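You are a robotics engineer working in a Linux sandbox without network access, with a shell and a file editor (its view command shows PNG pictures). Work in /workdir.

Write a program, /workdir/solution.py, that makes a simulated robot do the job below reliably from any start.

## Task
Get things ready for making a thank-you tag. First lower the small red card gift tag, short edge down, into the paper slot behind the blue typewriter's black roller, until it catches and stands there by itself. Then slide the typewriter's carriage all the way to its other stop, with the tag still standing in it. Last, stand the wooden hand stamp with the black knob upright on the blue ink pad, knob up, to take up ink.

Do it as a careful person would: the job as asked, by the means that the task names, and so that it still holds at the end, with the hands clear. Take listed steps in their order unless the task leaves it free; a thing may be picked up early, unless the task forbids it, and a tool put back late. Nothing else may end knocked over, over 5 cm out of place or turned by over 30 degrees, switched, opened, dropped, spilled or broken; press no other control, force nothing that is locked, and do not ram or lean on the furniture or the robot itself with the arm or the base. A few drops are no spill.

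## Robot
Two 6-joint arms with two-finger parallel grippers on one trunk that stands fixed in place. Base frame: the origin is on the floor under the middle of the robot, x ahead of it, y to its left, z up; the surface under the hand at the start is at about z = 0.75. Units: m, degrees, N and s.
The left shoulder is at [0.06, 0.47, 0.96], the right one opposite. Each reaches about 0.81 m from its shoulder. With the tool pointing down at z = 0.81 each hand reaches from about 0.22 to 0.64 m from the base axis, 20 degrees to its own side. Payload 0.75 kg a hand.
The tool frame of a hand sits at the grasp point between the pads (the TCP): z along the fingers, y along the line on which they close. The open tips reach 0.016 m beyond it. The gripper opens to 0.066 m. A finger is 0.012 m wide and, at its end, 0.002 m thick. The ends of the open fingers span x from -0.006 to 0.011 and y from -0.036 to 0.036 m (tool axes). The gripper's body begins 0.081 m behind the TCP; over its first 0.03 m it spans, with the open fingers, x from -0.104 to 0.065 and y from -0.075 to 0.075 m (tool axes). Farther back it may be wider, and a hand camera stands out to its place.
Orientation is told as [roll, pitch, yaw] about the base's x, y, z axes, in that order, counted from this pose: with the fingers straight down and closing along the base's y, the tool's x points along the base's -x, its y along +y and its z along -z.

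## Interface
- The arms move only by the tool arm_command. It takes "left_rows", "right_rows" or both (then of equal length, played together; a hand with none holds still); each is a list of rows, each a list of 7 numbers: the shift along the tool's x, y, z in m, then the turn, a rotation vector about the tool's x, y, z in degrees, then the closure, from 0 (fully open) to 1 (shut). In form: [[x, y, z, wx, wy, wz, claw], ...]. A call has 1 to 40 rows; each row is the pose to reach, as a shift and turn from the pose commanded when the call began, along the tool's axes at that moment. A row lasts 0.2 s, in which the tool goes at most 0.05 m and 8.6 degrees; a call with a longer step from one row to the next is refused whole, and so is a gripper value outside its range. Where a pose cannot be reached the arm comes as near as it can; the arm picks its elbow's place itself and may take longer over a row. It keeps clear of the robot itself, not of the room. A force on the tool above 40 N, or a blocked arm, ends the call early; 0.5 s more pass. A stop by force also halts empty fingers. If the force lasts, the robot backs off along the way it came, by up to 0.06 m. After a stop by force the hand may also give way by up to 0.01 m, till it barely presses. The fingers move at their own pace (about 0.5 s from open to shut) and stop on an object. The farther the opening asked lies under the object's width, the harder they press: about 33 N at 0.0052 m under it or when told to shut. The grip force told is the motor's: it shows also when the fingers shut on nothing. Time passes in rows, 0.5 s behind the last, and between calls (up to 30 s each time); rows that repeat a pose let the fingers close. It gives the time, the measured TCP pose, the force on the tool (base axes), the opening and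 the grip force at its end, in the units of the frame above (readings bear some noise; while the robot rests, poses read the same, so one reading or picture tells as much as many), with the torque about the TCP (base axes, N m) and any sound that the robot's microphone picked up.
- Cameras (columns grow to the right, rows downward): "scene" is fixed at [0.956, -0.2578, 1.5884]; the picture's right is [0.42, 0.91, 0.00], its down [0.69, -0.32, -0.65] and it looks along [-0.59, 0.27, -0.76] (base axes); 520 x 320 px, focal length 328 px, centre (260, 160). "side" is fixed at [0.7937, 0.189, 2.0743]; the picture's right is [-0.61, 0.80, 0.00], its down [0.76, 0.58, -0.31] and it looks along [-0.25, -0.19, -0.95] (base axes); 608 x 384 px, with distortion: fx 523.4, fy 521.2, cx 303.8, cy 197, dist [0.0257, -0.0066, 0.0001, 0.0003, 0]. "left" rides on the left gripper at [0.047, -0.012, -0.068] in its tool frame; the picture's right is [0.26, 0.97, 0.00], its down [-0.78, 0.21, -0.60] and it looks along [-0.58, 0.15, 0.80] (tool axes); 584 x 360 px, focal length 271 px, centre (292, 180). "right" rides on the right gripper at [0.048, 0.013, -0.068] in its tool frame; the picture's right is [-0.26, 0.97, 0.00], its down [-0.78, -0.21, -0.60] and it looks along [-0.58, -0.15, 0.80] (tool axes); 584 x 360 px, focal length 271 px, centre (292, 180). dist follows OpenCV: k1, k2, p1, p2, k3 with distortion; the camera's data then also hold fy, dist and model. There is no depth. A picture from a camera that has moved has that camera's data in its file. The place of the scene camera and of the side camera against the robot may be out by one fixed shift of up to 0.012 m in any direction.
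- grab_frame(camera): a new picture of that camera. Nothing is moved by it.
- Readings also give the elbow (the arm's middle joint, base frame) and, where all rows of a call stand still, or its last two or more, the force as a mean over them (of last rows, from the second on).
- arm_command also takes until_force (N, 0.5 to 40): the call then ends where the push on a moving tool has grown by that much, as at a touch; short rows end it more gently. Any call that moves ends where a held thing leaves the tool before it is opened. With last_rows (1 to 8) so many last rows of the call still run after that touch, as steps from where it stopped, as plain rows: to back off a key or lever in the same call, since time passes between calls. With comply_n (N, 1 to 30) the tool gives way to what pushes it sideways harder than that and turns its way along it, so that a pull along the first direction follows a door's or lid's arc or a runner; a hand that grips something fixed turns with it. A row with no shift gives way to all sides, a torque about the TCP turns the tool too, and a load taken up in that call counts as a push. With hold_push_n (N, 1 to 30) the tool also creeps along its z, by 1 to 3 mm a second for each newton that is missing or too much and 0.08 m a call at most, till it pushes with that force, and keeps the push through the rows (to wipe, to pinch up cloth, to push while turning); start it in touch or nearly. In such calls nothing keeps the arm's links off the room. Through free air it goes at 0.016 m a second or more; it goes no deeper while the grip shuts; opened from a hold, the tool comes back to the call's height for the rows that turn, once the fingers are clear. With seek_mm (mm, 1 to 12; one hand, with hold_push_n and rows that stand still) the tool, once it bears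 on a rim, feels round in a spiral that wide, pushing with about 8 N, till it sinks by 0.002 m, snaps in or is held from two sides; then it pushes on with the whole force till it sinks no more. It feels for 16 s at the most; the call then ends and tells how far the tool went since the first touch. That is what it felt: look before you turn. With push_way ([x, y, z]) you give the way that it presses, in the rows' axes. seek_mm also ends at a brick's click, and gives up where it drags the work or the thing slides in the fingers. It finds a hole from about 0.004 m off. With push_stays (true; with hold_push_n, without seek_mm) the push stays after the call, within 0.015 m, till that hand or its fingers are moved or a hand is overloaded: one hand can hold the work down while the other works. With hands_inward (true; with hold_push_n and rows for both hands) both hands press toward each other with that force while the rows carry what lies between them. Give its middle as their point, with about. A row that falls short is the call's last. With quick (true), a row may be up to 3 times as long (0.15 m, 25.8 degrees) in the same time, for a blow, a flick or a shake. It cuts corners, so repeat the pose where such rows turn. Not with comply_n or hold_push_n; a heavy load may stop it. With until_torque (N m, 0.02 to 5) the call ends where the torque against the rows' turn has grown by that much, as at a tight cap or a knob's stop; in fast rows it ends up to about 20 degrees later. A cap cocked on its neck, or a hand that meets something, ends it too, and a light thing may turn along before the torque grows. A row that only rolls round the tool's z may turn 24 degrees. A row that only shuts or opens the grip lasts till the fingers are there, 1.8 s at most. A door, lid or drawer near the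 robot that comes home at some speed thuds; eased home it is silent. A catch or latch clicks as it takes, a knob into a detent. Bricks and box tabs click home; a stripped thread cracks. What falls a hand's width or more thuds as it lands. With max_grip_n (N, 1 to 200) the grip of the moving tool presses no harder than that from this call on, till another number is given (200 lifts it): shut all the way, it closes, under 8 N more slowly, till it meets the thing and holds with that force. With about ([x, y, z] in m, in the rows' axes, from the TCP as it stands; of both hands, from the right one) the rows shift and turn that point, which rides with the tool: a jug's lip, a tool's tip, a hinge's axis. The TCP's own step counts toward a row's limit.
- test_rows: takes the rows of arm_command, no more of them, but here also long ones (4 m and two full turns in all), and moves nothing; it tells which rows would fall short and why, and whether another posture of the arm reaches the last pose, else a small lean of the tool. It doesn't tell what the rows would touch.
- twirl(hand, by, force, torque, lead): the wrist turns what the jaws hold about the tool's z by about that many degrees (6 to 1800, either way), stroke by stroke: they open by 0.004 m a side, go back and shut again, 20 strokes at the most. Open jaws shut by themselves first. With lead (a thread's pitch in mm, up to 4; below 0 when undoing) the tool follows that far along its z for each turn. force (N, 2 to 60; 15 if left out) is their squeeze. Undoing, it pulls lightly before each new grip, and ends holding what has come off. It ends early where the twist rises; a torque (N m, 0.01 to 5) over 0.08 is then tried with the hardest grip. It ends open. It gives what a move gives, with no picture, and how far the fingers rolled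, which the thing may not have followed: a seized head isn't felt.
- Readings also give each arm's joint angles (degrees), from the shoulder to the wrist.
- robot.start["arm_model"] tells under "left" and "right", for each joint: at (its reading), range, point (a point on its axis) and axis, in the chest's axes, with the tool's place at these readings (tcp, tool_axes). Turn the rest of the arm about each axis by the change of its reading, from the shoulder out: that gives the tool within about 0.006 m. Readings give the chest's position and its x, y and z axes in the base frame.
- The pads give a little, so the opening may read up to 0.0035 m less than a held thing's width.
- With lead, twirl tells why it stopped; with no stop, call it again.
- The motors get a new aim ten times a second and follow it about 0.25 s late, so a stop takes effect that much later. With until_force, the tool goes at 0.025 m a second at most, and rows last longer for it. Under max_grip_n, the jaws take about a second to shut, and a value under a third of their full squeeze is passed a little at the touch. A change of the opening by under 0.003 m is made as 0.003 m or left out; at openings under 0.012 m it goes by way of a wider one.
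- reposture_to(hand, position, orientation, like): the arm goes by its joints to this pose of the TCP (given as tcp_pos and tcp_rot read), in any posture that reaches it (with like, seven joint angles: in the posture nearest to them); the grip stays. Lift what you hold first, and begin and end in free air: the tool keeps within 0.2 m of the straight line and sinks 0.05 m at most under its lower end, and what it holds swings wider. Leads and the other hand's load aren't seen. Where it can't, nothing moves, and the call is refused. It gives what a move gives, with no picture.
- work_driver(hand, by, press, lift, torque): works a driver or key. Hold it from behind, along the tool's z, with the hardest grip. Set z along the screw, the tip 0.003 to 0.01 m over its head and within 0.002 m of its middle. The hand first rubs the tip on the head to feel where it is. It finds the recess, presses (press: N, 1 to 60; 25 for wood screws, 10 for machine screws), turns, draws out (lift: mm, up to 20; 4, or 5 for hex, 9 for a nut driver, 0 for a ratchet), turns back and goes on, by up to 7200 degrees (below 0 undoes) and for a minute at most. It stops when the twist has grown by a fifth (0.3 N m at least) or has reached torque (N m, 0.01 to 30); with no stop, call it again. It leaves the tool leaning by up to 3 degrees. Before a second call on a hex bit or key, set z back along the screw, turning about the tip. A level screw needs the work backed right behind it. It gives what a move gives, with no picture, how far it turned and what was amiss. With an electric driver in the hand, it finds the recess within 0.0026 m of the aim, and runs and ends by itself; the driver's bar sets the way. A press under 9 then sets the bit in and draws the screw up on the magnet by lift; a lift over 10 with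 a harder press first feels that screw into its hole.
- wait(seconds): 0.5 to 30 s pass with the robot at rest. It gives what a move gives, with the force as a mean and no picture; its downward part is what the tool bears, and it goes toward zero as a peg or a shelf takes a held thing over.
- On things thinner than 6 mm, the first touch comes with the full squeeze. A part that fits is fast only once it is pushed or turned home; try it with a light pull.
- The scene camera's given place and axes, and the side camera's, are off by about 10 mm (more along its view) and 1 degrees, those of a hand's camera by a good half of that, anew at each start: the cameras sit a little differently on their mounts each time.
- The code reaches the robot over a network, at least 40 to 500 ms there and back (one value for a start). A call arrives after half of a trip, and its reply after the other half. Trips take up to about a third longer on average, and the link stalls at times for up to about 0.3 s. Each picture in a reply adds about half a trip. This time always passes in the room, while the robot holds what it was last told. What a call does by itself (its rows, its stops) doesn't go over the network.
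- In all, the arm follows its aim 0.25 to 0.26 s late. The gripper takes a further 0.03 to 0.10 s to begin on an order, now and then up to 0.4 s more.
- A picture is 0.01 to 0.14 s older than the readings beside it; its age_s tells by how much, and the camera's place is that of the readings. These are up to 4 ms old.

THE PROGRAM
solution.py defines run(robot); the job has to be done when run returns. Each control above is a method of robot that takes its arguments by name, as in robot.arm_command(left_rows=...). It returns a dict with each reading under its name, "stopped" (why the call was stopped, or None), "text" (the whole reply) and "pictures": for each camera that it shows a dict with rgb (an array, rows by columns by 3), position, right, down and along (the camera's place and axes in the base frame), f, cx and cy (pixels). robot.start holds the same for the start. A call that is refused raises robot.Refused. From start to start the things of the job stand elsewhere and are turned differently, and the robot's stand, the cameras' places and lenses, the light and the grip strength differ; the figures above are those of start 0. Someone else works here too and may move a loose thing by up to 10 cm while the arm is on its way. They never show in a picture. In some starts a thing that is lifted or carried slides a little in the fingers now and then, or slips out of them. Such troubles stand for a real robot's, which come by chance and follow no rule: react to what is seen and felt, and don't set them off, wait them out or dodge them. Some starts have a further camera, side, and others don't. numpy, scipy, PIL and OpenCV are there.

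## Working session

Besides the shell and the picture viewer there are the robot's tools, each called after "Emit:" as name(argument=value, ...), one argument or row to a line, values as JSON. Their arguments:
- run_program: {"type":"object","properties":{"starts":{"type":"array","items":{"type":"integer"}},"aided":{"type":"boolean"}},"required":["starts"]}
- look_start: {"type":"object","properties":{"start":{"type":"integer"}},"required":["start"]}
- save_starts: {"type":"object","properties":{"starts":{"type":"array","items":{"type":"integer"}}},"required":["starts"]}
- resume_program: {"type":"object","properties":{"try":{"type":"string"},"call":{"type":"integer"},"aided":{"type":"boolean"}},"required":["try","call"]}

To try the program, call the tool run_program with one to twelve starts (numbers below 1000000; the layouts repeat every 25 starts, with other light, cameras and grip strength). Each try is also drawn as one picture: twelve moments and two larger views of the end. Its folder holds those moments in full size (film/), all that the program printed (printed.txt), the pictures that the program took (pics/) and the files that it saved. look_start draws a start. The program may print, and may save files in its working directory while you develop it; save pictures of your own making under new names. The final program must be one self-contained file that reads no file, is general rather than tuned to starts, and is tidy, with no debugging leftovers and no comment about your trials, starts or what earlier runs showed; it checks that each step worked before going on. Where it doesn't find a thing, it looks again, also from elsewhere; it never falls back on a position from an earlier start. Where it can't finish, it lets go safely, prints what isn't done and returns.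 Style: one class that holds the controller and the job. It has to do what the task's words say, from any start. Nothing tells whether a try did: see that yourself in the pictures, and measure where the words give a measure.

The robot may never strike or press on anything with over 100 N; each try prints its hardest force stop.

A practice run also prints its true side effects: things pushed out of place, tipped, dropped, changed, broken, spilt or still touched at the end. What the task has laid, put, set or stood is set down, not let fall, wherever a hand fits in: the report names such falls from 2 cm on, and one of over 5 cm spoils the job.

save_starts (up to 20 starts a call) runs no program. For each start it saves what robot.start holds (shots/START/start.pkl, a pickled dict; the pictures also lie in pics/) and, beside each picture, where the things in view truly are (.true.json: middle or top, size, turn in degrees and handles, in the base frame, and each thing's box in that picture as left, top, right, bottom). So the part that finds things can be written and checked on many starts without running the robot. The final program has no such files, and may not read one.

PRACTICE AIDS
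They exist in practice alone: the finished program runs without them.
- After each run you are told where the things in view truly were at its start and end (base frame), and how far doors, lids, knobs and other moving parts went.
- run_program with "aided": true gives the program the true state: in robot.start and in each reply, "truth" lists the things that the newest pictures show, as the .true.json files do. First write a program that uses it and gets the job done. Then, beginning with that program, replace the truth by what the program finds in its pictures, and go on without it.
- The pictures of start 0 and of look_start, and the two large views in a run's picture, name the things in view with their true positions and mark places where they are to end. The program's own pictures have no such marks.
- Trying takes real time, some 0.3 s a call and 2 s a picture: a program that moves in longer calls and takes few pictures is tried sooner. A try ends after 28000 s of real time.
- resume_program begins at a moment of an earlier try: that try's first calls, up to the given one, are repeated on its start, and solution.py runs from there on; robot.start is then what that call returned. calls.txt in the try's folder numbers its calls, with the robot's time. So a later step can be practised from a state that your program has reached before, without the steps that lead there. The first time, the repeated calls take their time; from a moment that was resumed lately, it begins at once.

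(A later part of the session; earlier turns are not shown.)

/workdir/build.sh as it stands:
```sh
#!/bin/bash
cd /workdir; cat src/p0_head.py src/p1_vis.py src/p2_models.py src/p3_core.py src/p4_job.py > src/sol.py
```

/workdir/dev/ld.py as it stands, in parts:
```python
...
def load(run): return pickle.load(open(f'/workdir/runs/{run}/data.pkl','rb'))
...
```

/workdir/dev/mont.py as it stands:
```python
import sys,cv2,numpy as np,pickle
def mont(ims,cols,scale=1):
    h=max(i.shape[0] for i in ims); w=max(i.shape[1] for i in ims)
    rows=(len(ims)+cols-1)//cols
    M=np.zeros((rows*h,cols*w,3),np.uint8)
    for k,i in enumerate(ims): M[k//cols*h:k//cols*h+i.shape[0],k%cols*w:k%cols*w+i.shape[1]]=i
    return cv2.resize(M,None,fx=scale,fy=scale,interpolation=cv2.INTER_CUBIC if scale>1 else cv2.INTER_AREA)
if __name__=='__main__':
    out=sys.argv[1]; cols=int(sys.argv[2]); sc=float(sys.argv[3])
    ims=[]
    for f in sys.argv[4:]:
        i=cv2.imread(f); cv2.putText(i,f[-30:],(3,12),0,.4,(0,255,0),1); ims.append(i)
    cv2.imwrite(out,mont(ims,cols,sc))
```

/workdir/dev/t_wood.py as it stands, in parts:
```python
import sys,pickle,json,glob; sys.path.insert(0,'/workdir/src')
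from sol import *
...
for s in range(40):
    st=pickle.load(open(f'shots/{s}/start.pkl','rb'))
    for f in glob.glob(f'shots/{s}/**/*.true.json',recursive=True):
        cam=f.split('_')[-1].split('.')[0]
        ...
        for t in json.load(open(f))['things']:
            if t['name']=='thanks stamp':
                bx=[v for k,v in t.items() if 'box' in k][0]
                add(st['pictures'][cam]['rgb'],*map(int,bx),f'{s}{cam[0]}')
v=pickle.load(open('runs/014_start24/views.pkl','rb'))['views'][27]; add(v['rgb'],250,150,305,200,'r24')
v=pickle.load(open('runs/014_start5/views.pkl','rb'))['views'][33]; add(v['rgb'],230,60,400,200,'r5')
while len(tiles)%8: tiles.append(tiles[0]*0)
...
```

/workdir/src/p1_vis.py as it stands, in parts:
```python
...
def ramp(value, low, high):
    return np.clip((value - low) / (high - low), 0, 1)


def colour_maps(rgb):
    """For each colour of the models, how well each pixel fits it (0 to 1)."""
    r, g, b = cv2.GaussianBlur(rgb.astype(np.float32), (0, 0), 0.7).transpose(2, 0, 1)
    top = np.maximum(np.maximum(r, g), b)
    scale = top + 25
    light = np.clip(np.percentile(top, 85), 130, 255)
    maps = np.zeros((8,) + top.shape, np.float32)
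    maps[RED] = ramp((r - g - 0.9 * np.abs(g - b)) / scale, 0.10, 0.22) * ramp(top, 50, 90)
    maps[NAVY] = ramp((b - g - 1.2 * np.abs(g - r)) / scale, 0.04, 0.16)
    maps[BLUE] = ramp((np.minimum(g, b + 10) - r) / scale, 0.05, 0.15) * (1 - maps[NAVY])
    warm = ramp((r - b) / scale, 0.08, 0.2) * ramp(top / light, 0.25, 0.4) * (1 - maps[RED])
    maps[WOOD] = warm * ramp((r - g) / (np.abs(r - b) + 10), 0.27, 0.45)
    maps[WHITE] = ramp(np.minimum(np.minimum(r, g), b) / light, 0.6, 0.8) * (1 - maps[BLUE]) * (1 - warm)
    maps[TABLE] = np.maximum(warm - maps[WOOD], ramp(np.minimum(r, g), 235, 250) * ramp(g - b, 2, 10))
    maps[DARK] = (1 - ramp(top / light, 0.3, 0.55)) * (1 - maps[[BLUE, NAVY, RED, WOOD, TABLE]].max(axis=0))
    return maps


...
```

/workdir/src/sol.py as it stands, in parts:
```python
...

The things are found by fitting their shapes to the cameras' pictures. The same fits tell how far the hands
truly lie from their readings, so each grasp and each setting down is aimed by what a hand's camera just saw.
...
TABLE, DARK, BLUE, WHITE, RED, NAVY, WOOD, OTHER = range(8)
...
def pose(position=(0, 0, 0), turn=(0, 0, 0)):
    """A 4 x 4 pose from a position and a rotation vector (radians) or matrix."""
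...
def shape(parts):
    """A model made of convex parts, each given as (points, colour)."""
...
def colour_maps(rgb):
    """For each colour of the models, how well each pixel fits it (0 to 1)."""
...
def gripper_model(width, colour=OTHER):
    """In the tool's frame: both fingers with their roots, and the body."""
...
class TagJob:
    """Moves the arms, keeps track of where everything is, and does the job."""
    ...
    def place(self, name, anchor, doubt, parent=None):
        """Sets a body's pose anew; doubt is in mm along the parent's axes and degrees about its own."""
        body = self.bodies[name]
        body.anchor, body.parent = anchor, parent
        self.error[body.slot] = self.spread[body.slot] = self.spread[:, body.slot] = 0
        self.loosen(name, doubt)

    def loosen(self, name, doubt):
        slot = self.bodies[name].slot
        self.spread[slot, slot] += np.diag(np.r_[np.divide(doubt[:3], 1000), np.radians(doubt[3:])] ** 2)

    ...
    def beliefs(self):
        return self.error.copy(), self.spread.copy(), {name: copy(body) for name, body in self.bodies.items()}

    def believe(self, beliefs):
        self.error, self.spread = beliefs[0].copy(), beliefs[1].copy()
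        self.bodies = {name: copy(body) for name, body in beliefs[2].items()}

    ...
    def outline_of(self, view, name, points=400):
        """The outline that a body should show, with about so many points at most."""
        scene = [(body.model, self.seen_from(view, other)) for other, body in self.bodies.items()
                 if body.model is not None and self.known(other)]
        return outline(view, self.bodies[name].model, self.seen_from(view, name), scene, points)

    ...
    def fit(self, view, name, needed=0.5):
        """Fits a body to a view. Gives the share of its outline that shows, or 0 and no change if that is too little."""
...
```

```bash
cd /workdir && ls shots/3 shots/3/*; python3 -c "
import json,glob
for f in glob.glob('shots/3/**/*.true.json',recursive=True):
    print(f,[t for t in json.load(open(f))['things'] if 'stamp' in t['name']])"
```

```text
shots/3/start.pkl

shots/3:
pics
start.pkl

shots/3/pics:
000_left.json
000_left.png
000_left.true.json
000_right.json
000_right.png
000_right.true.json
000_scene.json
000_scene.png
000_scene.true.json
000_side.json
000_side.png
000_side.true.json
shots/3/pics/000_side.true.json [{'name': 'thanks stamp', 'centre': [0.378, 0.185, 0.784], 'size': [0.06, 0.03, 0.068], 'yaw': -127.0, 'tilt': 0, 'foot_top_z': [0.75, 0.818], 'box': [280, 129, 296, 151]}]
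shots/3/pics/000_scene.true.json [{'name': 'thanks stamp', 'centre': [0.378, 0.185, 0.784], 'size': [0.06, 0.03, 0.068], 'yaw': -127.0, 'tilt': 0, 'foot_top_z': [0.75, 0.818], 'box': [298, 148, 317, 168]}]
shots/3/pics/000_right.true.json [{'name': 'thanks stamp', 'centre': [0.378, 0.185, 0.784], 'size': [0.06, 0.03, 0.068], 'yaw': -127.0, 'tilt': 0, 'foot_top_z': [0.75, 0.818], 'box': [434, 58, 489, 97]}]
shots/3/pics/000_left.true.json [{'name': 'thanks stamp', 'centre': [0.378, 0.185, 0.784], 'size': [0.06, 0.03, 0.068], 'yaw': -127.0, 'tilt': 0, 'foot_top_z': [0.75, 0.818], 'box': [244, 0, 299, 49]}]
```

```bash
cd /workdir && sed -i "s/if t\['name'\]=='thanks stamp':/if t['name']=='thanks stamp' and 'box' in t:/" dev/t_wood.py && python3 dev/t_wood.py
```

```text
(no output)
```

View /workdir/view/w.jpg

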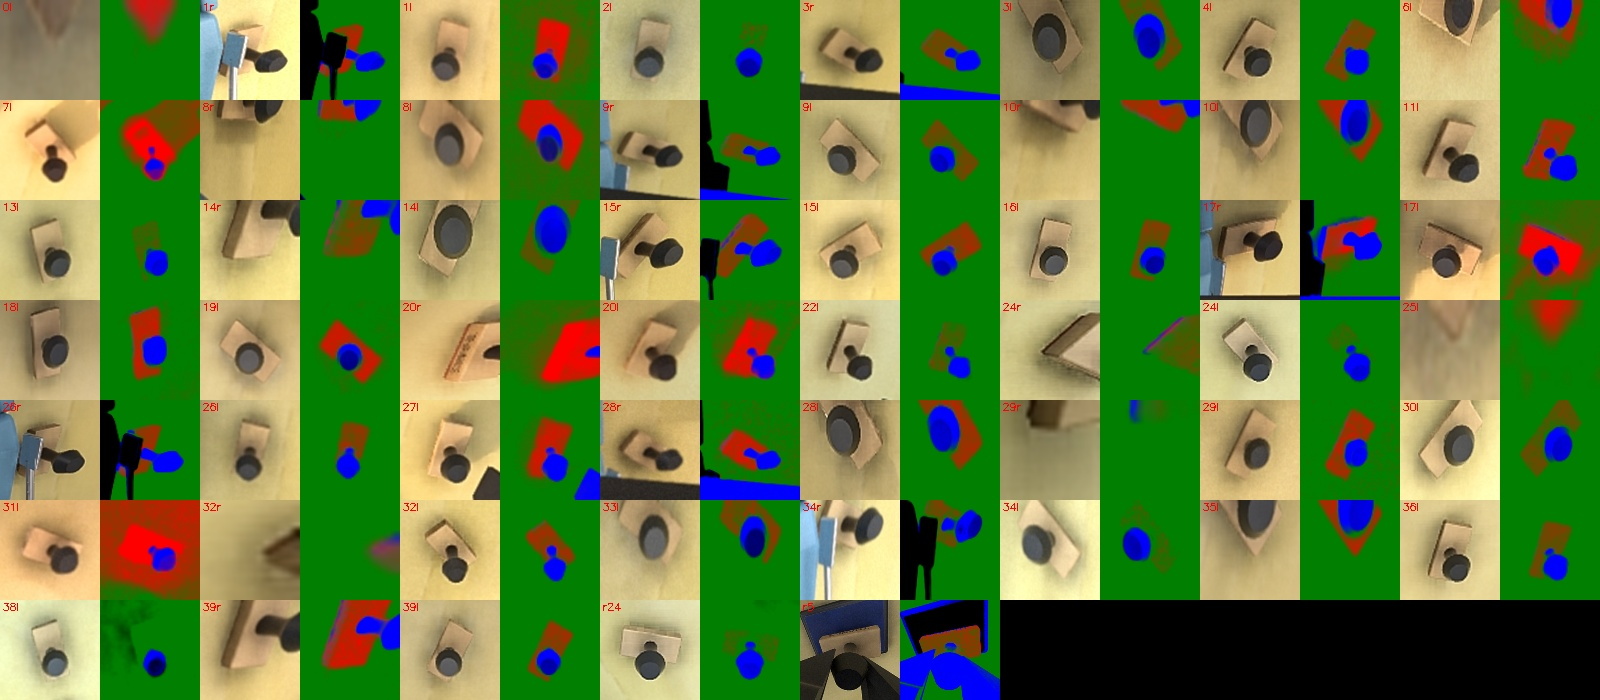

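```bash
cd /workdir && cat > dev/t_wood2.py <<'E'
import sys,pickle,json,glob; sys.path.insert(0,'/workdir/src')
from sol import *
tiles=[]
def add(rgb,l,t,r_,b_,label):
    m=colour_maps(rgb); cx,cy=(l+r_)//2,(t+b_)//2; h=int(max(r_-l,b_-t)*0.9)+4
    sl=(slice(max(cy-h,0),cy+h),slice(max(cx-h,0),cx+h))
    r,g,b=cv2.GaussianBlur(rgb.astype(np.float32),(0,0),0.7).transpose(2,0,1)
    c1=np.log((r+5)/(g+5)); c2=np.log((g+5)/(b+5))
    warm=(m[TABLE]+m[WOOD]>0.8)&(r<250)
    m1,m2=np.median(c1[warm]),np.median(c2[warm])
    c=cv2.resize(rgb[sl][...,::-1].astype(np.uint8),(100,100),interpolation=cv2.INTER_CUBIC)
    w=(m[TABLE]+m[WOOD])
    def cm(x): return cv2.resize(cv2.applyColorMap((np.clip(x[sl],0,1)*255).astype(np.uint8),cv2.COLORMAP_JET)*(w[sl]>.3)[...,None].astype(np.uint8),(100,100),interpolation=cv2.INTER_NEAREST)
    cv2.putText(c,label,(2,10),0,.35,(0,0,255),1); tiles.append(np.hstack([c,cm((c1-m1+.05)/.25),cm((m2-c2+.125)/.25)]))
for s in range(40):
    st=pickle.load(open(f'shots/{s}/start.pkl','rb'))
    for f in glob.glob(f'shots/{s}/**/*.true.json',recursive=True):
        cam=f.split('_')[-1].split('.')[0]
        if cam not in('left','right'): continue
        for t in json.load(open(f))['things']:
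            if t['name']=='thanks stamp' and 'box' in t and t['box'][3]>25:
                add(st['pictures'][cam]['rgb'],*map(int,t['box']),f'{s}{cam[0]}')
v=pickle.load(open('runs/014_start24/views.pkl','rb'))['views'][27]; add(v['rgb'],250,150,305,200,'r24')
v=pickle.load(open('runs/014_start5/views.pkl','rb'))['views'][33]; add(v['rgb'],230,60,400,200,'r5')
while len(tiles)%6: tiles.append(tiles[0]*0)
cv2.imwrite('view/w.jpg',np.vstack([np.hstack(tiles[i:i+6]) for i in range(0,len(tiles),6)]))
E
python3 dev/t_wood2.py
```

```text
(no output)
```

View /workdir/view/w.jpg

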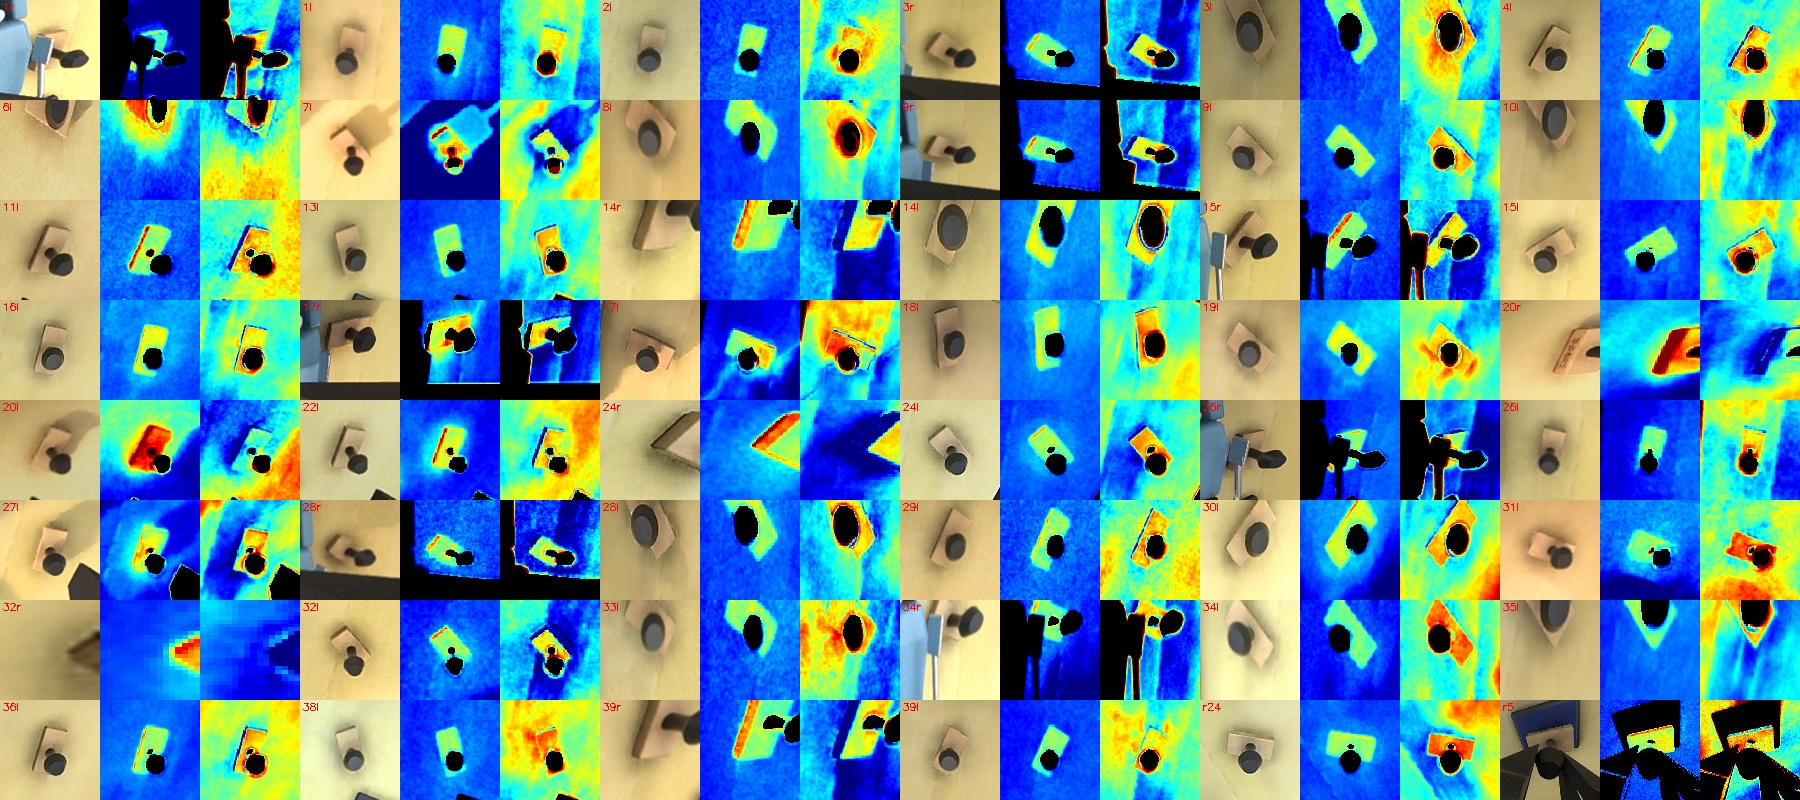

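```bash
cd /workdir && python3 - <<'E'
p='src/p1_vis.py'; s=open(p).read()
p0='src/p0_head.py'
s=s.replace('''    maps[WOOD] = warm * ramp((r - g) / (np.abs(r - b) + 10), 0.27, 0.45)
''','''    redness = np.log((r + 5) / (g + 5)) - 0.4 * np.log((g + 5) / (b + 5))
    plain = (warm > 0.8) & (r < 250)
    maps[WOOD] = warm * ramp(redness - (np.median(redness[plain]) if plain.any() else 0), 0.025, 0.09)
''')
open(p,'w').write(s)
E
grep -n "redness" src/p*.py; ./build.sh; python3 dev/t_wood.py
```

```text
src/p1_vis.py:103:    redness = np.log((r + 5) / (g + 5)) - 0.4 * np.log((g + 5) / (b + 5))
src/p1_vis.py:105:    maps[WOOD] = warm * ramp(redness - (np.median(redness[plain]) if plain.any() else 0), 0.025, 0.09)
```

View /workdir/view/w.jpg

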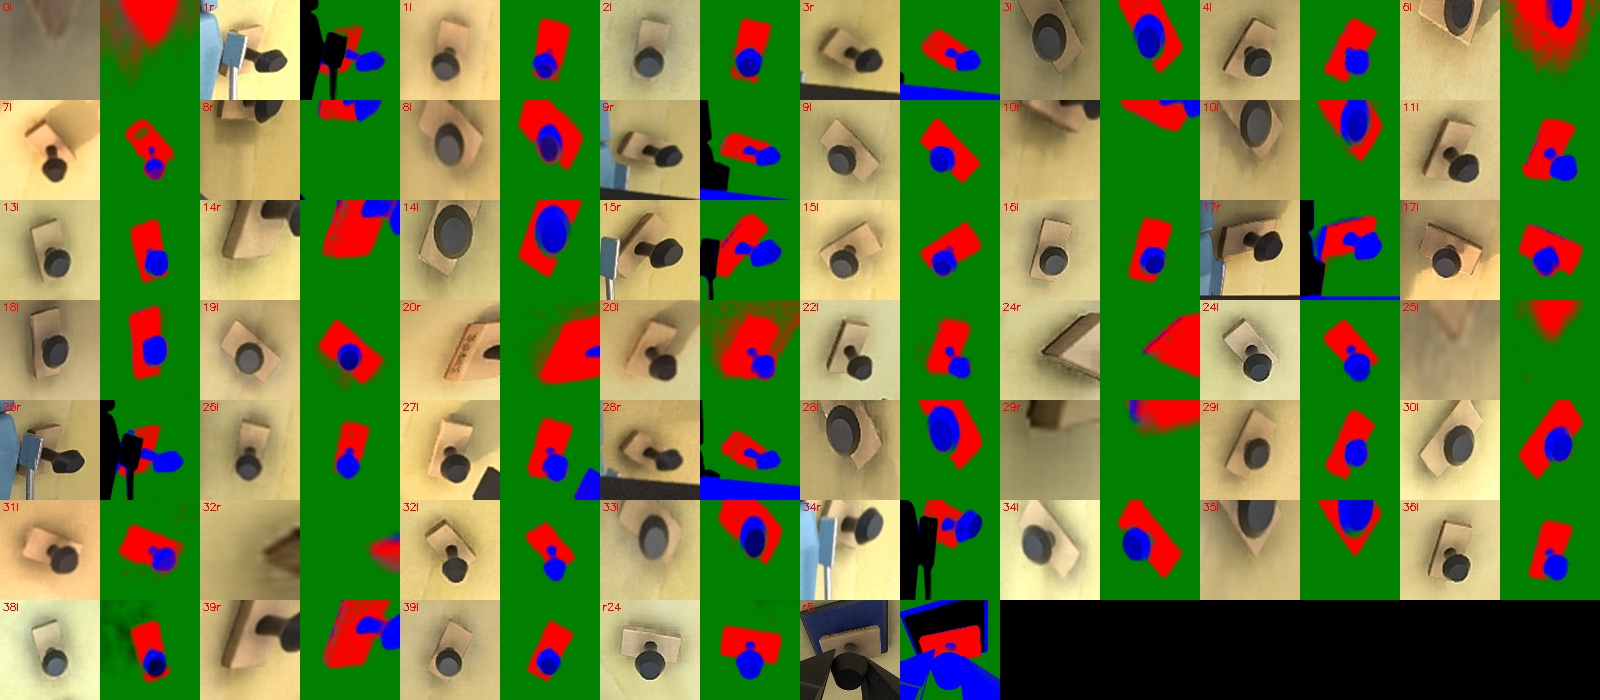

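```bash
cd /workdir && sed -i 's/else 0), 0.025, 0.09)/else 0), 0.015, 0.14)/' src/p1_vis.py && ./build.sh && cat > dev/rv.py <<'E'
import sys,pickle; sys.path.insert(0,'/workdir/src'); sys.path.insert(0,'/workdir/dev')
import sol; from sol import *
f=lambda v,n=1:' '.join(f'{a:5.{n}f}' for a in v)
class R: pass
def load(run):
    d=pickle.load(open(f'/workdir/runs/{run}/views.pkl','rb')); r=R(); r.start=d['start']; j=TagJob(r); j.vs=d['views']; j.models={n:b.model for n,b in j.bodies.items()}; return j
def view(j,n,after=False):
    v=j.vs[n-1]; j.believe(v['beliefs'])
    for k,m in j.models.items():
        if m is not None: j.bodies[k].model=m
    for h,w in v['widths'].items(): j.arms[h].width=w; j.arms[h].read=j.bodies[h].anchor; j.bodies[h].model=gripper_model(max(w,0))
    rgb=v['rgb']
    return SimpleNamespace(rgb=rgb.astype(np.float32),maps=colour_maps(rgb),f=v['f'],centre=v['centre'],size=np.array(rgb.shape[1::-1]),stated=v['stated'],eye=v['cam']+' eye')
def show(j,v,names,path,z=2):
    im=(255*(v.rgb[...,::-1]/255)**.75).astype(np.uint8); im=cv2.resize(im,None,fx=z,fy=z,interpolation=cv2.INTER_CUBIC)
    for n in names:
        for p in j.outline_of(v,n).pixels: cv2.circle(im,tuple(int(round(a*8)) for a in (p+.5)*z-.5),8,(0,255,0),-1,cv2.LINE_AA,3)
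    cv2.imwrite(path,im)
E
cat > dev/t_bias.py <<'E'
from rv import *
for run,tr in (('014_start5',87.6),('014_start24',90),('014_start16',90)):
    j=load(run); print(run)
    for n in (4,10,12,14,16,20,21,22,24,25,26,28):
        v=view(j,n); h=v.eye.split()[0]; t=0 if n<22 else tr/1000
        j.loosen(h,(5,5,5,2,2,2)); j.place('carriage',pose((0,t,0)),(0,)*6,'typewriter')
        s1=j.fit(v,'typewriter'); b=j.beliefs()
        j.loosen('carriage',(0,4,0,0,0,0)); s2=j.fit(v,'carriage'); e1=j.error[j.bodies['carriage'].slot][1]*1000; sd=np.sqrt(np.diag(j.spread)[j.bodies['carriage'].slot][1])*1000
        j.believe(b); j.loosen('carriage',(3,4,3,0,0,0)); s3=j.fit(v,'carriage')
        print(n,h[0],f'{s1:.2f} {s2:.2f} dy {e1:5.1f} +-{sd:.1f} | free {s3:.2f}',f(j.error[j.bodies['carriage'].slot][:3]*1000))
E
cd dev && python3 t_bias.py
```

```text
014_start5
4 r 0.97 0.98 dy  -0.4 +-0.4 | free 0.96   0.2  -0.4   1.4
10 l 0.89 0.93 dy  -0.2 +-0.7 | free 0.92  -0.0   0.1   0.7
12 r 0.91 0.00 dy   0.0 +-4.0 | free 0.00   0.0   0.0   0.0
14 r 0.93 1.00 dy  -0.0 +-4.0 | free 1.00  -0.5   0.0   0.1
16 r 0.95 1.00 dy   0.0 +-4.0 | free 1.00  -0.2  -0.0   0.1
20 r 0.92 0.99 dy   0.1 +-0.5 | free 0.99  -0.3   0.2   0.3
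21 r 0.91 0.67 dy   0.9 +-0.4 | free 0.70  -0.4   1.1  -1.1
22 r 0.99 0.68 dy   3.2 +-0.4 | free 0.75   0.7   2.2  -0.6
24 r 0.96 0.72 dy   4.0 +-0.4 | free 0.74   0.7   3.0  -0.9
25 l 0.83 0.96 dy  -1.5 +-0.7 | free 0.98  -0.3  -1.3   0.6
26 r 0.90 0.81 dy   1.5 +-0.4 | free 0.88  -0.2   1.4  -1.0
28 l 0.99 0.86 dy   0.5 +-0.5 | free 0.85   0.6   0.1   0.5
014_start24
4 r 0.98 1.00 dy   0.1 +-0.4 | free 0.98   0.0   0.0   0.8
10 l 0.74 0.93 dy   0.1 +-0.5 | free 0.94   1.2  -1.2  -1.1
12 r 0.91 0.98 dy   0.0 +-4.0 | free 0.96  -0.1  -0.0   0.0
14 r 0.94 0.99 dy  -0.0 +-4.0 | free 0.99  -0.4   0.0   0.0
16 r 0.97 1.00 dy  -0.0 +-4.0 | free 1.00  -0.3   0.0   0.1
20 r 0.94 0.98 dy  -0.3 +-0.5 | free 0.99  -0.5  -0.1   0.5
21 r 0.93 0.72 dy   0.9 +-0.4 | free 0.75  -1.1   1.5  -2.5
22 r 0.94 0.76 dy   3.5 +-0.4 | free 0.76   0.9   2.2  -1.7
24 r 0.97 0.77 dy   3.7 +-0.4 | free 0.79   0.7   2.7  -1.1
25 l 0.70 0.93 dy  -2.2 +-0.6 | free 0.93   0.9  -2.1  -0.2
26 r 0.91 0.79 dy   1.3 +-0.4 | free 0.83  -0.3   1.5  -1.2
28 l 1.00 0.88 dy   1.7 +-0.6 | free 0.85   0.4   1.0   0.8
014_start16
4 r 0.00 0.97 dy   1.9 +-3.8 | free 0.97  -0.7   1.9   1.2
10 l 0.57 0.72 dy  13.8 +-0.9 | free 0.76  -1.7  14.9   1.2
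12 r 0.58 0.53 dy   0.0 +-4.0 | free 0.00   0.0   0.0   0.0
14 r 0.69 0.52 dy  -2.0 +-1.4 | free 0.52  -0.9  -1.9   0.4
16 r 0.63 0.70 dy  -0.0 +-4.0 | free 0.69  -0.2   0.0   2.1
20 r 0.66 0.99 dy   1.1 +-0.4 | free 0.98  -0.3   2.3   3.1
21 r 0.81 0.80 dy   0.1 +-0.3 | free 0.80  -0.0   0.2   1.1
22 r 0.00 0.00 dy   0.0 +-4.0 | free 0.00   0.0   0.0   0.0
24 r 0.00 0.00 dy   0.0 +-4.0 | free 0.00   0.0   0.0   0.0
25 l 0.69 0.72 dy -33.3 +-2.1 | free 0.00   0.0   0.0   0.0
26 r 0.65 0.00 dy   0.0 +-4.0 | free 0.00   0.0   0.0   0.0
28 l 0.53 0.56 dy  11.8 +-0.8 | free 0.66  10.5  -3.7 -12.4
```

```bash
cd /workdir && cut -c1-190 runs/014_start16/log.txt | head -120
```

```text
l swing   380   480   990 | e   0.5  -1.9   1.0 0.3 | q    -1     4   100    -0    91    -1 | lag  0.38  0.17 -0.37 -0.06  0.41  0.17 | F     2    -2     7 t 2 
PIC 1 left
   fit  left       0.97 eye  -4.5   3.4   2.3  -0.6  -0.2  -0.3 | hand  -0.0   0.0  -0.0   0.0  -0.0   0.0
r swing   380  -480   990 | e   1.9  -1.0  -0.5 0.3 | q    -2     4   100    -0    91    -2 | lag -0.27  0.31 -0.32  0.16 -0.09 -0.16 | F     0    -1     4 t 4 
PIC 2 right
   fit  right      0.00 eye   0.0   0.0   0.0   0.0   0.0   0.0 | hand   0.0   0.0   0.0   0.0   0.0   0.0
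PIC 3 scene
   find typewriter 0.93 476.6 -13.5 750.3 rot  -0.1  -0.0  -1.4 | hand   1.3 -15.4  -9.8   0.2  -1.3   0.1
   fit  carriage   0.96 travel 0.8 | hand  -4.0 -16.3  -6.5  -0.3  -1.4   0.1
   find tag        1.00 518.2 -294.7 818.8 rot  -0.0   0.0  -1.0 | hand  -4.3 -17.0  -6.7  -0.3  -1.4   0.1
   find pad        0.98 545.2 305.0 749.7 rot   0.0   0.0   9.0 | hand  -5.2 -17.0  -5.6  -0.3  -1.3   0.1
r swing   338   -78  1001 | e   0.5  -2.3  -6.6 1.0 | q    51    30    60     8    97    53 | lag -0.06  0.36  0.69 -0.38 -0.15 -0.13 | F   -12   -17    -6 t 11 
PIC 4 right
   fit  typewriter 0.00 479.7 -12.0 750.3 rot  -0.1   0.1  -1.4 | hand   0.0   0.0   0.0   0.0   0.0   0.0
   find typewriter 0.00 479.7 -12.0 750.3 rot  -0.1   0.1  -1.4 | hand   0.0   0.0   0.0   0.0   0.0   0.0
r swing   511  -294   960 | e  -1.4   1.8  -3.0 0.5 | q    20    34    60     3    96    20 | lag  0.24  0.26  0.18  0.02 -0.01  0.41 | F     3     2     6 t 16 
PIC 5 right
   fit  tag        1.00 519.6 -281.5 819.8 rot  -0.0   0.0  -3.4 | hand  -0.8  -5.4  -8.4   6.2   0.1  -0.2
r swing   407  -334   964 | e   0.8   0.9 -11.0 2.0 | q    17     1   157   -10   -62    94 | lag  0.16  1.41 -0.22  0.02  0.84 -0.19 | F     9     4    -9 t 20 
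r grip 0.032 0.032 0.0 F     9     4    -9 
r glide   407  -334   864 | e   3.0   0.0   3.1 0.3 | q    17    31   154    -9   -91    89 | lag -0.24 -0.66  0.65 -0.52  1.12  0.15 | F    -3     1    10 t 23 
r glide   407  -334   864 | e   0.1  -1.0  -0.4 0.2 | q    17    32   154    -9   -93    89 | lag -0.37 -0.15 -0.25 -0.49  0.51  0.00 | F     7    -0     8 t 24 
PIC 6 right
   fit  tag        0.73 527.0 -313.8 819.6 rot   0.0   0.2  -5.0 | hand  -0.8  -1.1  -6.0   0.9   2.0  -2.1
r glide   449  -347   831 | e   0.4   0.3  -0.5 0.3 | q    13    36   146   -10   -82    92 | lag  0.11 -0.33  0.69 -0.15  0.14 -0.06 | F    -7     0     8 t 26 
PIC 7 right
   fit  tag        1.00 528.5 -310.7 819.5 rot   0.0   0.1  -6.0 | hand  -0.9  -0.9  -6.5   1.8   1.4  -3.2
r glide   486  -326   824 | e   0.6   0.1  -1.4 0.4 | q    16    39   138    -6   -78    93 | lag -0.10 -0.13  0.57  0.04  0.19 -0.17 | F    -6    -4     8 t 28 
PIC 8 right
   fit  tag        1.00 527.1 -307.9 819.6 rot   0.0   0.1  -5.5 | hand  -0.8  -0.9  -6.7   1.7   1.5  -3.8
r grip 0 0.0016 33.5 F    -3    -2     8 
r glide   488  -325   874 | e   0.3  -0.5   0.4 0.2 | q    16    27   140    -7   -69    95 | lag -0.03  2.17 -0.26  0.00 -0.15 -0.06 | F     6     3   -14 t 32 
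PIC 9 right
   fit  tag        0.77  err   1.8  -0.1  -0.9  -0.1   0.2   1.0 | foot 106.9 -303.8 106.7 tilt  56.6  -3.8   3.1 | hand  -1.2  -1.1  -8.7   1.9   1.8  -3.7
r glide   488  -325  1042 | e  -0.6  -0.3   3.1 0.1 | q    16    -8   136   -13   -31   103 | lag -0.13  1.63  0.51 -0.58  0.43  0.43 | F     3     2    -9 t 35 
l swing   425   195   970 | e  -3.1   4.8  -6.3 1.4 | q    27    10   100    27    57   -66 | lag -0.33  0.14  0.78 -0.27  0.47  0.14 | F   -12     6    -1 t 37 
PIC 10 left
   fit  typewriter 0.57 481.0 -13.1 750.0 rot   0.0   0.1  -1.4 | hand  -3.2   8.6   2.3  -2.4  -3.9   1.5
   fit  carriage   0.00 travel 0.9 | hand  -3.2   8.6   2.3  -2.4  -3.9   1.5
r swing   479  -116  1043 | e   0.5  -2.5  -7.9 0.8 | q    33    27    58    21    78   127 | lag -0.08  0.08  1.15 -0.47 -0.55 -0.19 | F   -17   -12    -8 t 43 
r glide   479   -74  1013 | e  -0.8   2.3  -6.6 0.8 | q    37    34    53    21    76   130 | lag -0.07  0.57  0.47  0.01  0.66 -0.12 | F   -17   -13    -6 t 44 
r glide   480   -64   988 | e   0.5  -0.0  -3.5 0.4 | q    38    35    56    21    71   130 | lag -0.13  0.44  0.09 -0.15  0.24  0.38 | F     3     2     6 t 46 
PIC 11 left
   fit  typewriter 0.62 480.9 -13.7 749.9 rot   0.0   0.1  -1.5 | hand  -3.0   9.9   2.8  -2.5  -3.7   1.4
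   fit  carriage   0.00 travel 1.0 | hand  -3.0   9.9   2.8  -2.5  -3.7   1.4
   fit  tag        0.94  err   0.5  -0.1   0.1  -0.0   0.1   1.5 | foot  -6.2 -30.2 136.9 tilt   4.3   0.7   1.3 | hand  -1.1  10.0   3.7  -2.4  -3.7   1.0
PIC 12 right
   fit  typewriter 0.51 483.3 -15.9 750.7 rot   0.1   0.3  -1.0 | hand -13.7   9.2 -12.9  -4.9  -3.8  -5.4
   fit  carriage   0.50 travel 1.8 | hand -11.7   8.9 -11.8  -4.7  -3.9  -5.6
   fit  tag        0.76  err   2.1  -0.0   1.0  -0.5   0.3  -1.2 | foot  -4.1 -26.8 138.6 tilt   6.3  -8.3   2.6 | hand -11.8   8.0 -11.7  -4.8  -3.7  -5.8
r glide   483   -63   970 | e   2.4  -1.4   4.9 1.0 | q    32    37    55    33    72   122 | lag  0.05 -0.16  0.50 -0.61 -0.20  0.57 | F   -18   -12     1 t 51 
PIC 13 left
   fit  typewriter 0.66 483.5 -16.9 750.5 rot   0.2   0.3  -0.6 | hand  -2.2   7.7   3.6  -2.5  -3.5  -0.1
   fit  carriage   0.00 travel 1.6 | hand  -2.2   7.7   3.6  -2.5  -3.5  -0.1
   fit  tag        0.97  err   0.2  -0.1   2.4  -0.7   0.3  -3.0 | foot  -2.3 -28.6 130.1 tilt  -0.5  -2.0  -0.4 | hand  -1.8   8.0   3.8  -2.5  -3.5   0.1
PIC 14 right
   fit  typewriter 0.00 483.4 -17.0 750.5 rot   0.1   0.3  -0.8 | hand -15.6   7.1 -13.3  -3.5  -4.0  -5.6
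   find typewriter 0.77 480.7  42.4 753.1 rot   0.2  -0.3  -1.9 | hand -15.9   9.3 -15.8  -2.9  -5.1  -5.1
   fit  carriage   0.66 travel 1.6 | hand -15.4   9.7 -15.6  -2.7  -5.4  -5.0
   fit  tag        0.78  err   1.2  -0.1   1.6  -0.7   0.4  -1.5 | foot   5.0 -84.0 126.5 tilt  -2.4  -2.0  -1.9 | hand -15.4   9.9 -15.9  -2.6  -5.4  -5.1
r glide   475     5   949 | e  -0.2   0.6  -5.3 0.6 | q    39    44    48    31    66   128 | lag -0.02  0.57  0.40 -0.35  0.37  0.29 | F   -11   -12     0 t 60 
PIC 15 left
   fit  typewriter 0.53 481.1  40.6 751.9 rot   0.1  -0.8  -2.8 | hand  -2.1   9.5   2.6  -1.7  -3.5  -0.3
   fit  carriage   0.00 travel 1.6 | hand  -2.1   9.5   2.6  -1.7  -3.5  -0.3
   fit  tag        0.73  err  -0.0   0.0   1.0  -1.0   0.4  -5.1 | foot  -4.1 -19.5  98.0 tilt  -0.9  -4.2  -0.8 | hand  -1.4   9.7   3.0  -1.6  -3.4  -0.1
PIC 16 right
   fit  typewriter 0.53 481.2  40.0 751.7 rot   0.2  -0.9  -2.7 | hand -15.5   8.2 -18.8  -4.5  -4.9  -4.8
   fit  carriage   0.65 travel 1.7 | hand -13.1   8.2 -20.9  -3.5  -4.8  -4.9
   fit  tag        0.93  err  -6.0  -0.1  -2.7  -0.8   0.7  -6.2 | foot   0.4 -25.4  95.0 tilt  -0.5  -4.4   0.6 | hand -13.2   8.9 -20.8  -3.5  -4.7  -5.0
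r glide   476    19   924 | e   3.7  -1.4   8.0 0.8 | q    39    45    51    36    60   123 | lag -0.34  0.00 -0.75 -0.65  0.63  0.64 | F     7     2    14 t 64 
PIC 17 left
   fit  typewriter 0.00 481.2  40.2 752.4 rot   0.3  -1.0  -2.1 | hand  -2.6   8.9   2.9  -1.8  -3.3  -0.9
   find typewriter 0.00 481.2  40.2 752.4 rot   0.3  -1.0  -2.1 | hand  -2.6   8.9   2.9  -1.8  -3.3  -0.9
   fit  tag        0.89  err  -7.5  -0.1  -3.3  -1.1   0.7 -10.2 | foot   2.9 -11.0  88.9 tilt   0.3  -3.9  -0.6 | hand  -2.2   9.0   3.1  -1.8  -3.3  -0.8
PIC 18 right
   fit  typewriter 0.00 481.1  40.3 752.3 rot   0.3  -1.0  -2.2 | hand -14.2   8.6 -21.7  -2.8  -5.0  -5.1
   find typewriter 0.00 481.1  40.3 752.3 rot   0.3  -1.0  -2.2 | hand -14.2   8.6 -21.7  -2.8  -5.0  -5.1
   fit  tag        0.90  err  -7.3  -0.2  -3.3  -1.3   0.6 -12.3 | foot   3.0 -12.7  89.4 tilt   0.6  -5.7  -0.7 | hand -14.4   8.5 -21.4  -3.0  -4.8  -5.3
r grip 0.03 0.0304 0.0 F     2     1     4 
r glide   474   -17   971 | e  -0.8   0.6 -14.1 1.3 | q    36    39    57    36    63   123 | lag  0.23  2.86  0.02 -0.69 -0.36  0.56 | F    19    15     1 t 76 
r glide   474   -17   971 | e   0.1  -0.4  -7.1 0.9 | q    36    38    56    37    64   122 | lag  0.04  3.32  0.08 -0.44  0.39  0.15 | F     1     2    -7 t 77 
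PIC 19 left
   fit  typewriter 0.00 481.1  40.5 752.5 rot   0.3  -1.0  -2.1 | hand  -2.2   9.0   2.8  -1.7  -3.3  -0.9
   find typewriter 0.00 481.1  40.5 752.5 rot   0.3  -1.0  -2.1 | hand  -2.2   9.0   2.8  -1.7  -3.3  -0.9
   fit  tag        0.90  err  -2.1  -0.3  -0.6  -2.1  -0.3   2.7 | foot   1.1 -10.7  88.6 tilt   0.8  -3.0  -2.8 | hand  -2.2   9.1   2.8  -1.8  -3.4  -0.9
PIC 20 right
   fit  typewriter 0.54 481.1  40.3 752.3 rot   0.4  -1.0  -2.2 | hand -14.4  10.3 -19.2  -2.8  -4.3  -5.4
   fit  carriage   0.79 travel 1.5 | hand -13.7  10.4 -20.2  -2.6  -4.3  -5.2
   fit  tag        0.91  err   0.4  -5.8  -1.5  -0.2  -0.3   2.3 | foot   3.7 -16.6  87.7 tilt   0.9  -3.5  -0.9 | hand -13.9  11.2 -20.3  -2.5  -4.4  -5.4
r glide   449  -144   955 | e  -0.3   1.1   4.5 0.7 | q    25    20    88    42    61   103 | lag  0.23  2.57 -0.36 -0.57  0.20  0.30 | F    16     7    -1 t 85 
r grip 0.045 0.0454 0.0 F    16     7    -0 
r glide   450  -128   895 | e  -0.5  -0.7  -1.6 0.3 | q    27    26    91    46    53    97 | lag -0.28  0.08  0.21 -0.21  0.14  0.16 | F     2    -0     6 t 88 
PIC 21 right
   fit  typewriter 0.59 481.2  40.8 752.4 rot   0.3  -1.2  -1.2 | hand -19.7  13.5 -19.7  -0.0  -4.5  -7.2
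   fit  carriage   0.00 travel 0.7 | hand -19.7  13.5 -19.7  -0.0  -4.5  -7.2
r glide   454  -114   855 | e  -0.9   0.9   3.7 0.8 | q    28    31    91    50    47    94 | lag -0.25 -0.36  0.52  0.30  0.34 -0.71 | F   -11    -6     8 t 91 
r glide   454  -114   855 | e  -0.3   2.7   2.2 1.1 | q    28    31    91    50    47    93 | lag -0.11 -0.27  0.41  0.56  0.24 -1.10 | F   -11    -6     8 t 92 
r glide   454  -114   855 | e  -0.1   3.1   1.9 0.9 | q    28    31    91    49    46    94 | lag  0.46 -0.34  0.41  0.75 -0.23 -1.21 | F    -7    -2     8 t 93 
r glide   454  -114   855 | e  -0.1   3.2   1.7 0.7 | q    28    31    91    49    46    94 | lag  0.72 -0.37  0.24  0.56 -0.41 -0.70 | F   -11    -2     7 t 94 
r glide   454  -114   855 | e  -0.7   3.0   1.8 0.9 | q    28    31    91    49    47    94 | lag  0.68 -0.40 -0.21  0.73 -0.24 -1.04 | F    -6     3     7 t 95 
r grip 0 0.0292 20.2 F    -0     2     9 
r glide   457   -20   858 | e  -3.6   1.5   0.5 1.0 | q    37    40    74    42    47   109 | lag -2.55 -0.41  0.55 -0.57  0.47 -0.42 | F   -13   -27    11 t 101 
r relax   453   -18   859 | e   0.2  -0.1   0.1 0.3 | q    37    40    74    42    47   110 | lag  0.10  1.23 -0.02 -0.05  0.16  0.22 | F     7     5     4 t 102 
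PIC 22 right
   fit  typewriter 0.00 481.2  40.8 752.4 rot   0.3  -1.2  -1.2 | hand -19.7  13.5 -19.7  -0.0  -4.5  -7.2
   find typewriter 0.00 481.2  40.8 752.4 rot   0.3  -1.2  -1.2 | hand -19.7  13.5 -19.7  -0.0  -4.5  -7.2
r glide   457   -20   858 | e  -3.2   1.4   0.3 0.7 | q    37    40    74    43    47   109 | lag -0.71 -0.45  0.10 -0.49  0.70 -0.21 | F    -4   -11    12 t 106 
r relax   454   -18   858 | e  -0.1  -0.2   0.2 0.1 | q    37    40    74    43    47   109 | lag  0.08  1.16  0.13  0.13  0.10 -0.12 | F    -0     0     1 t 107 
PIC 23 right
   fit  typewriter 0.00 481.2  40.8 752.4 rot   0.3  -1.2  -1.2 | hand -19.7  13.5 -19.7  -0.0  -4.5  -7.2
   find typewriter 0.00 481.2  40.8 752.4 rot   0.3  -1.2  -1.2 | hand -19.7  13.5 -19.7  -0.0  -4.5  -7.2
r glide   457   -20   858 | e  -3.4   1.6   0.4 0.7 | q    37    40    74    42    47   110 | lag -1.14 -0.47  0.61 -0.98  0.73  0.17 | F   -20   -25    10 t 111 
r relax   453   -18   859 | e   0.1  -0.2   0.1 0.1 | q    37    40    74    42    47   110 | lag  0.07  1.20  0.07  0.13  0.12 -0.12 | F    10     7     4 t 113 
PIC 24 right
   fit  typewriter 0.00 481.2  40.8 752.4 rot   0.3  -1.2  -1.2 | hand -19.7  13.5 -19.7  -0.0  -4.5  -7.2
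   find typewriter 0.00 481.2  40.8 752.4 rot   0.3  -1.2  -1.2 | hand -19.7  13.5 -19.7  -0.0  -4.5  -7.2
r grip 0.04 0.0403 0.0 F   -12    -7    -1 
r glide   453   -40   908 | e   1.2  -2.8  -2.6 0.5 | q    35    34    75    39    52   113 | lag  0.21  2.75  0.20  0.20 -0.46 -0.37 | F    13    10    -5 t 119 
PIC 25 left
   fit  typewriter 0.64 483.5  46.4 752.5 rot   0.2  -1.2  -0.4 | hand  -3.9   8.5   2.7  -2.3  -3.1  -1.1
```

```bash
cd /workdir && python3 dev/mont.py view/m.jpg 2 0.7 runs/014_start16/v02.jpg runs/014_start16/v04.jpg runs/014_start16/v06.jpg runs/014_start16/v10.jpg runs/014_start16/v12.jpg runs/014_start16/v14.jpg
```

```text
(no output)
```

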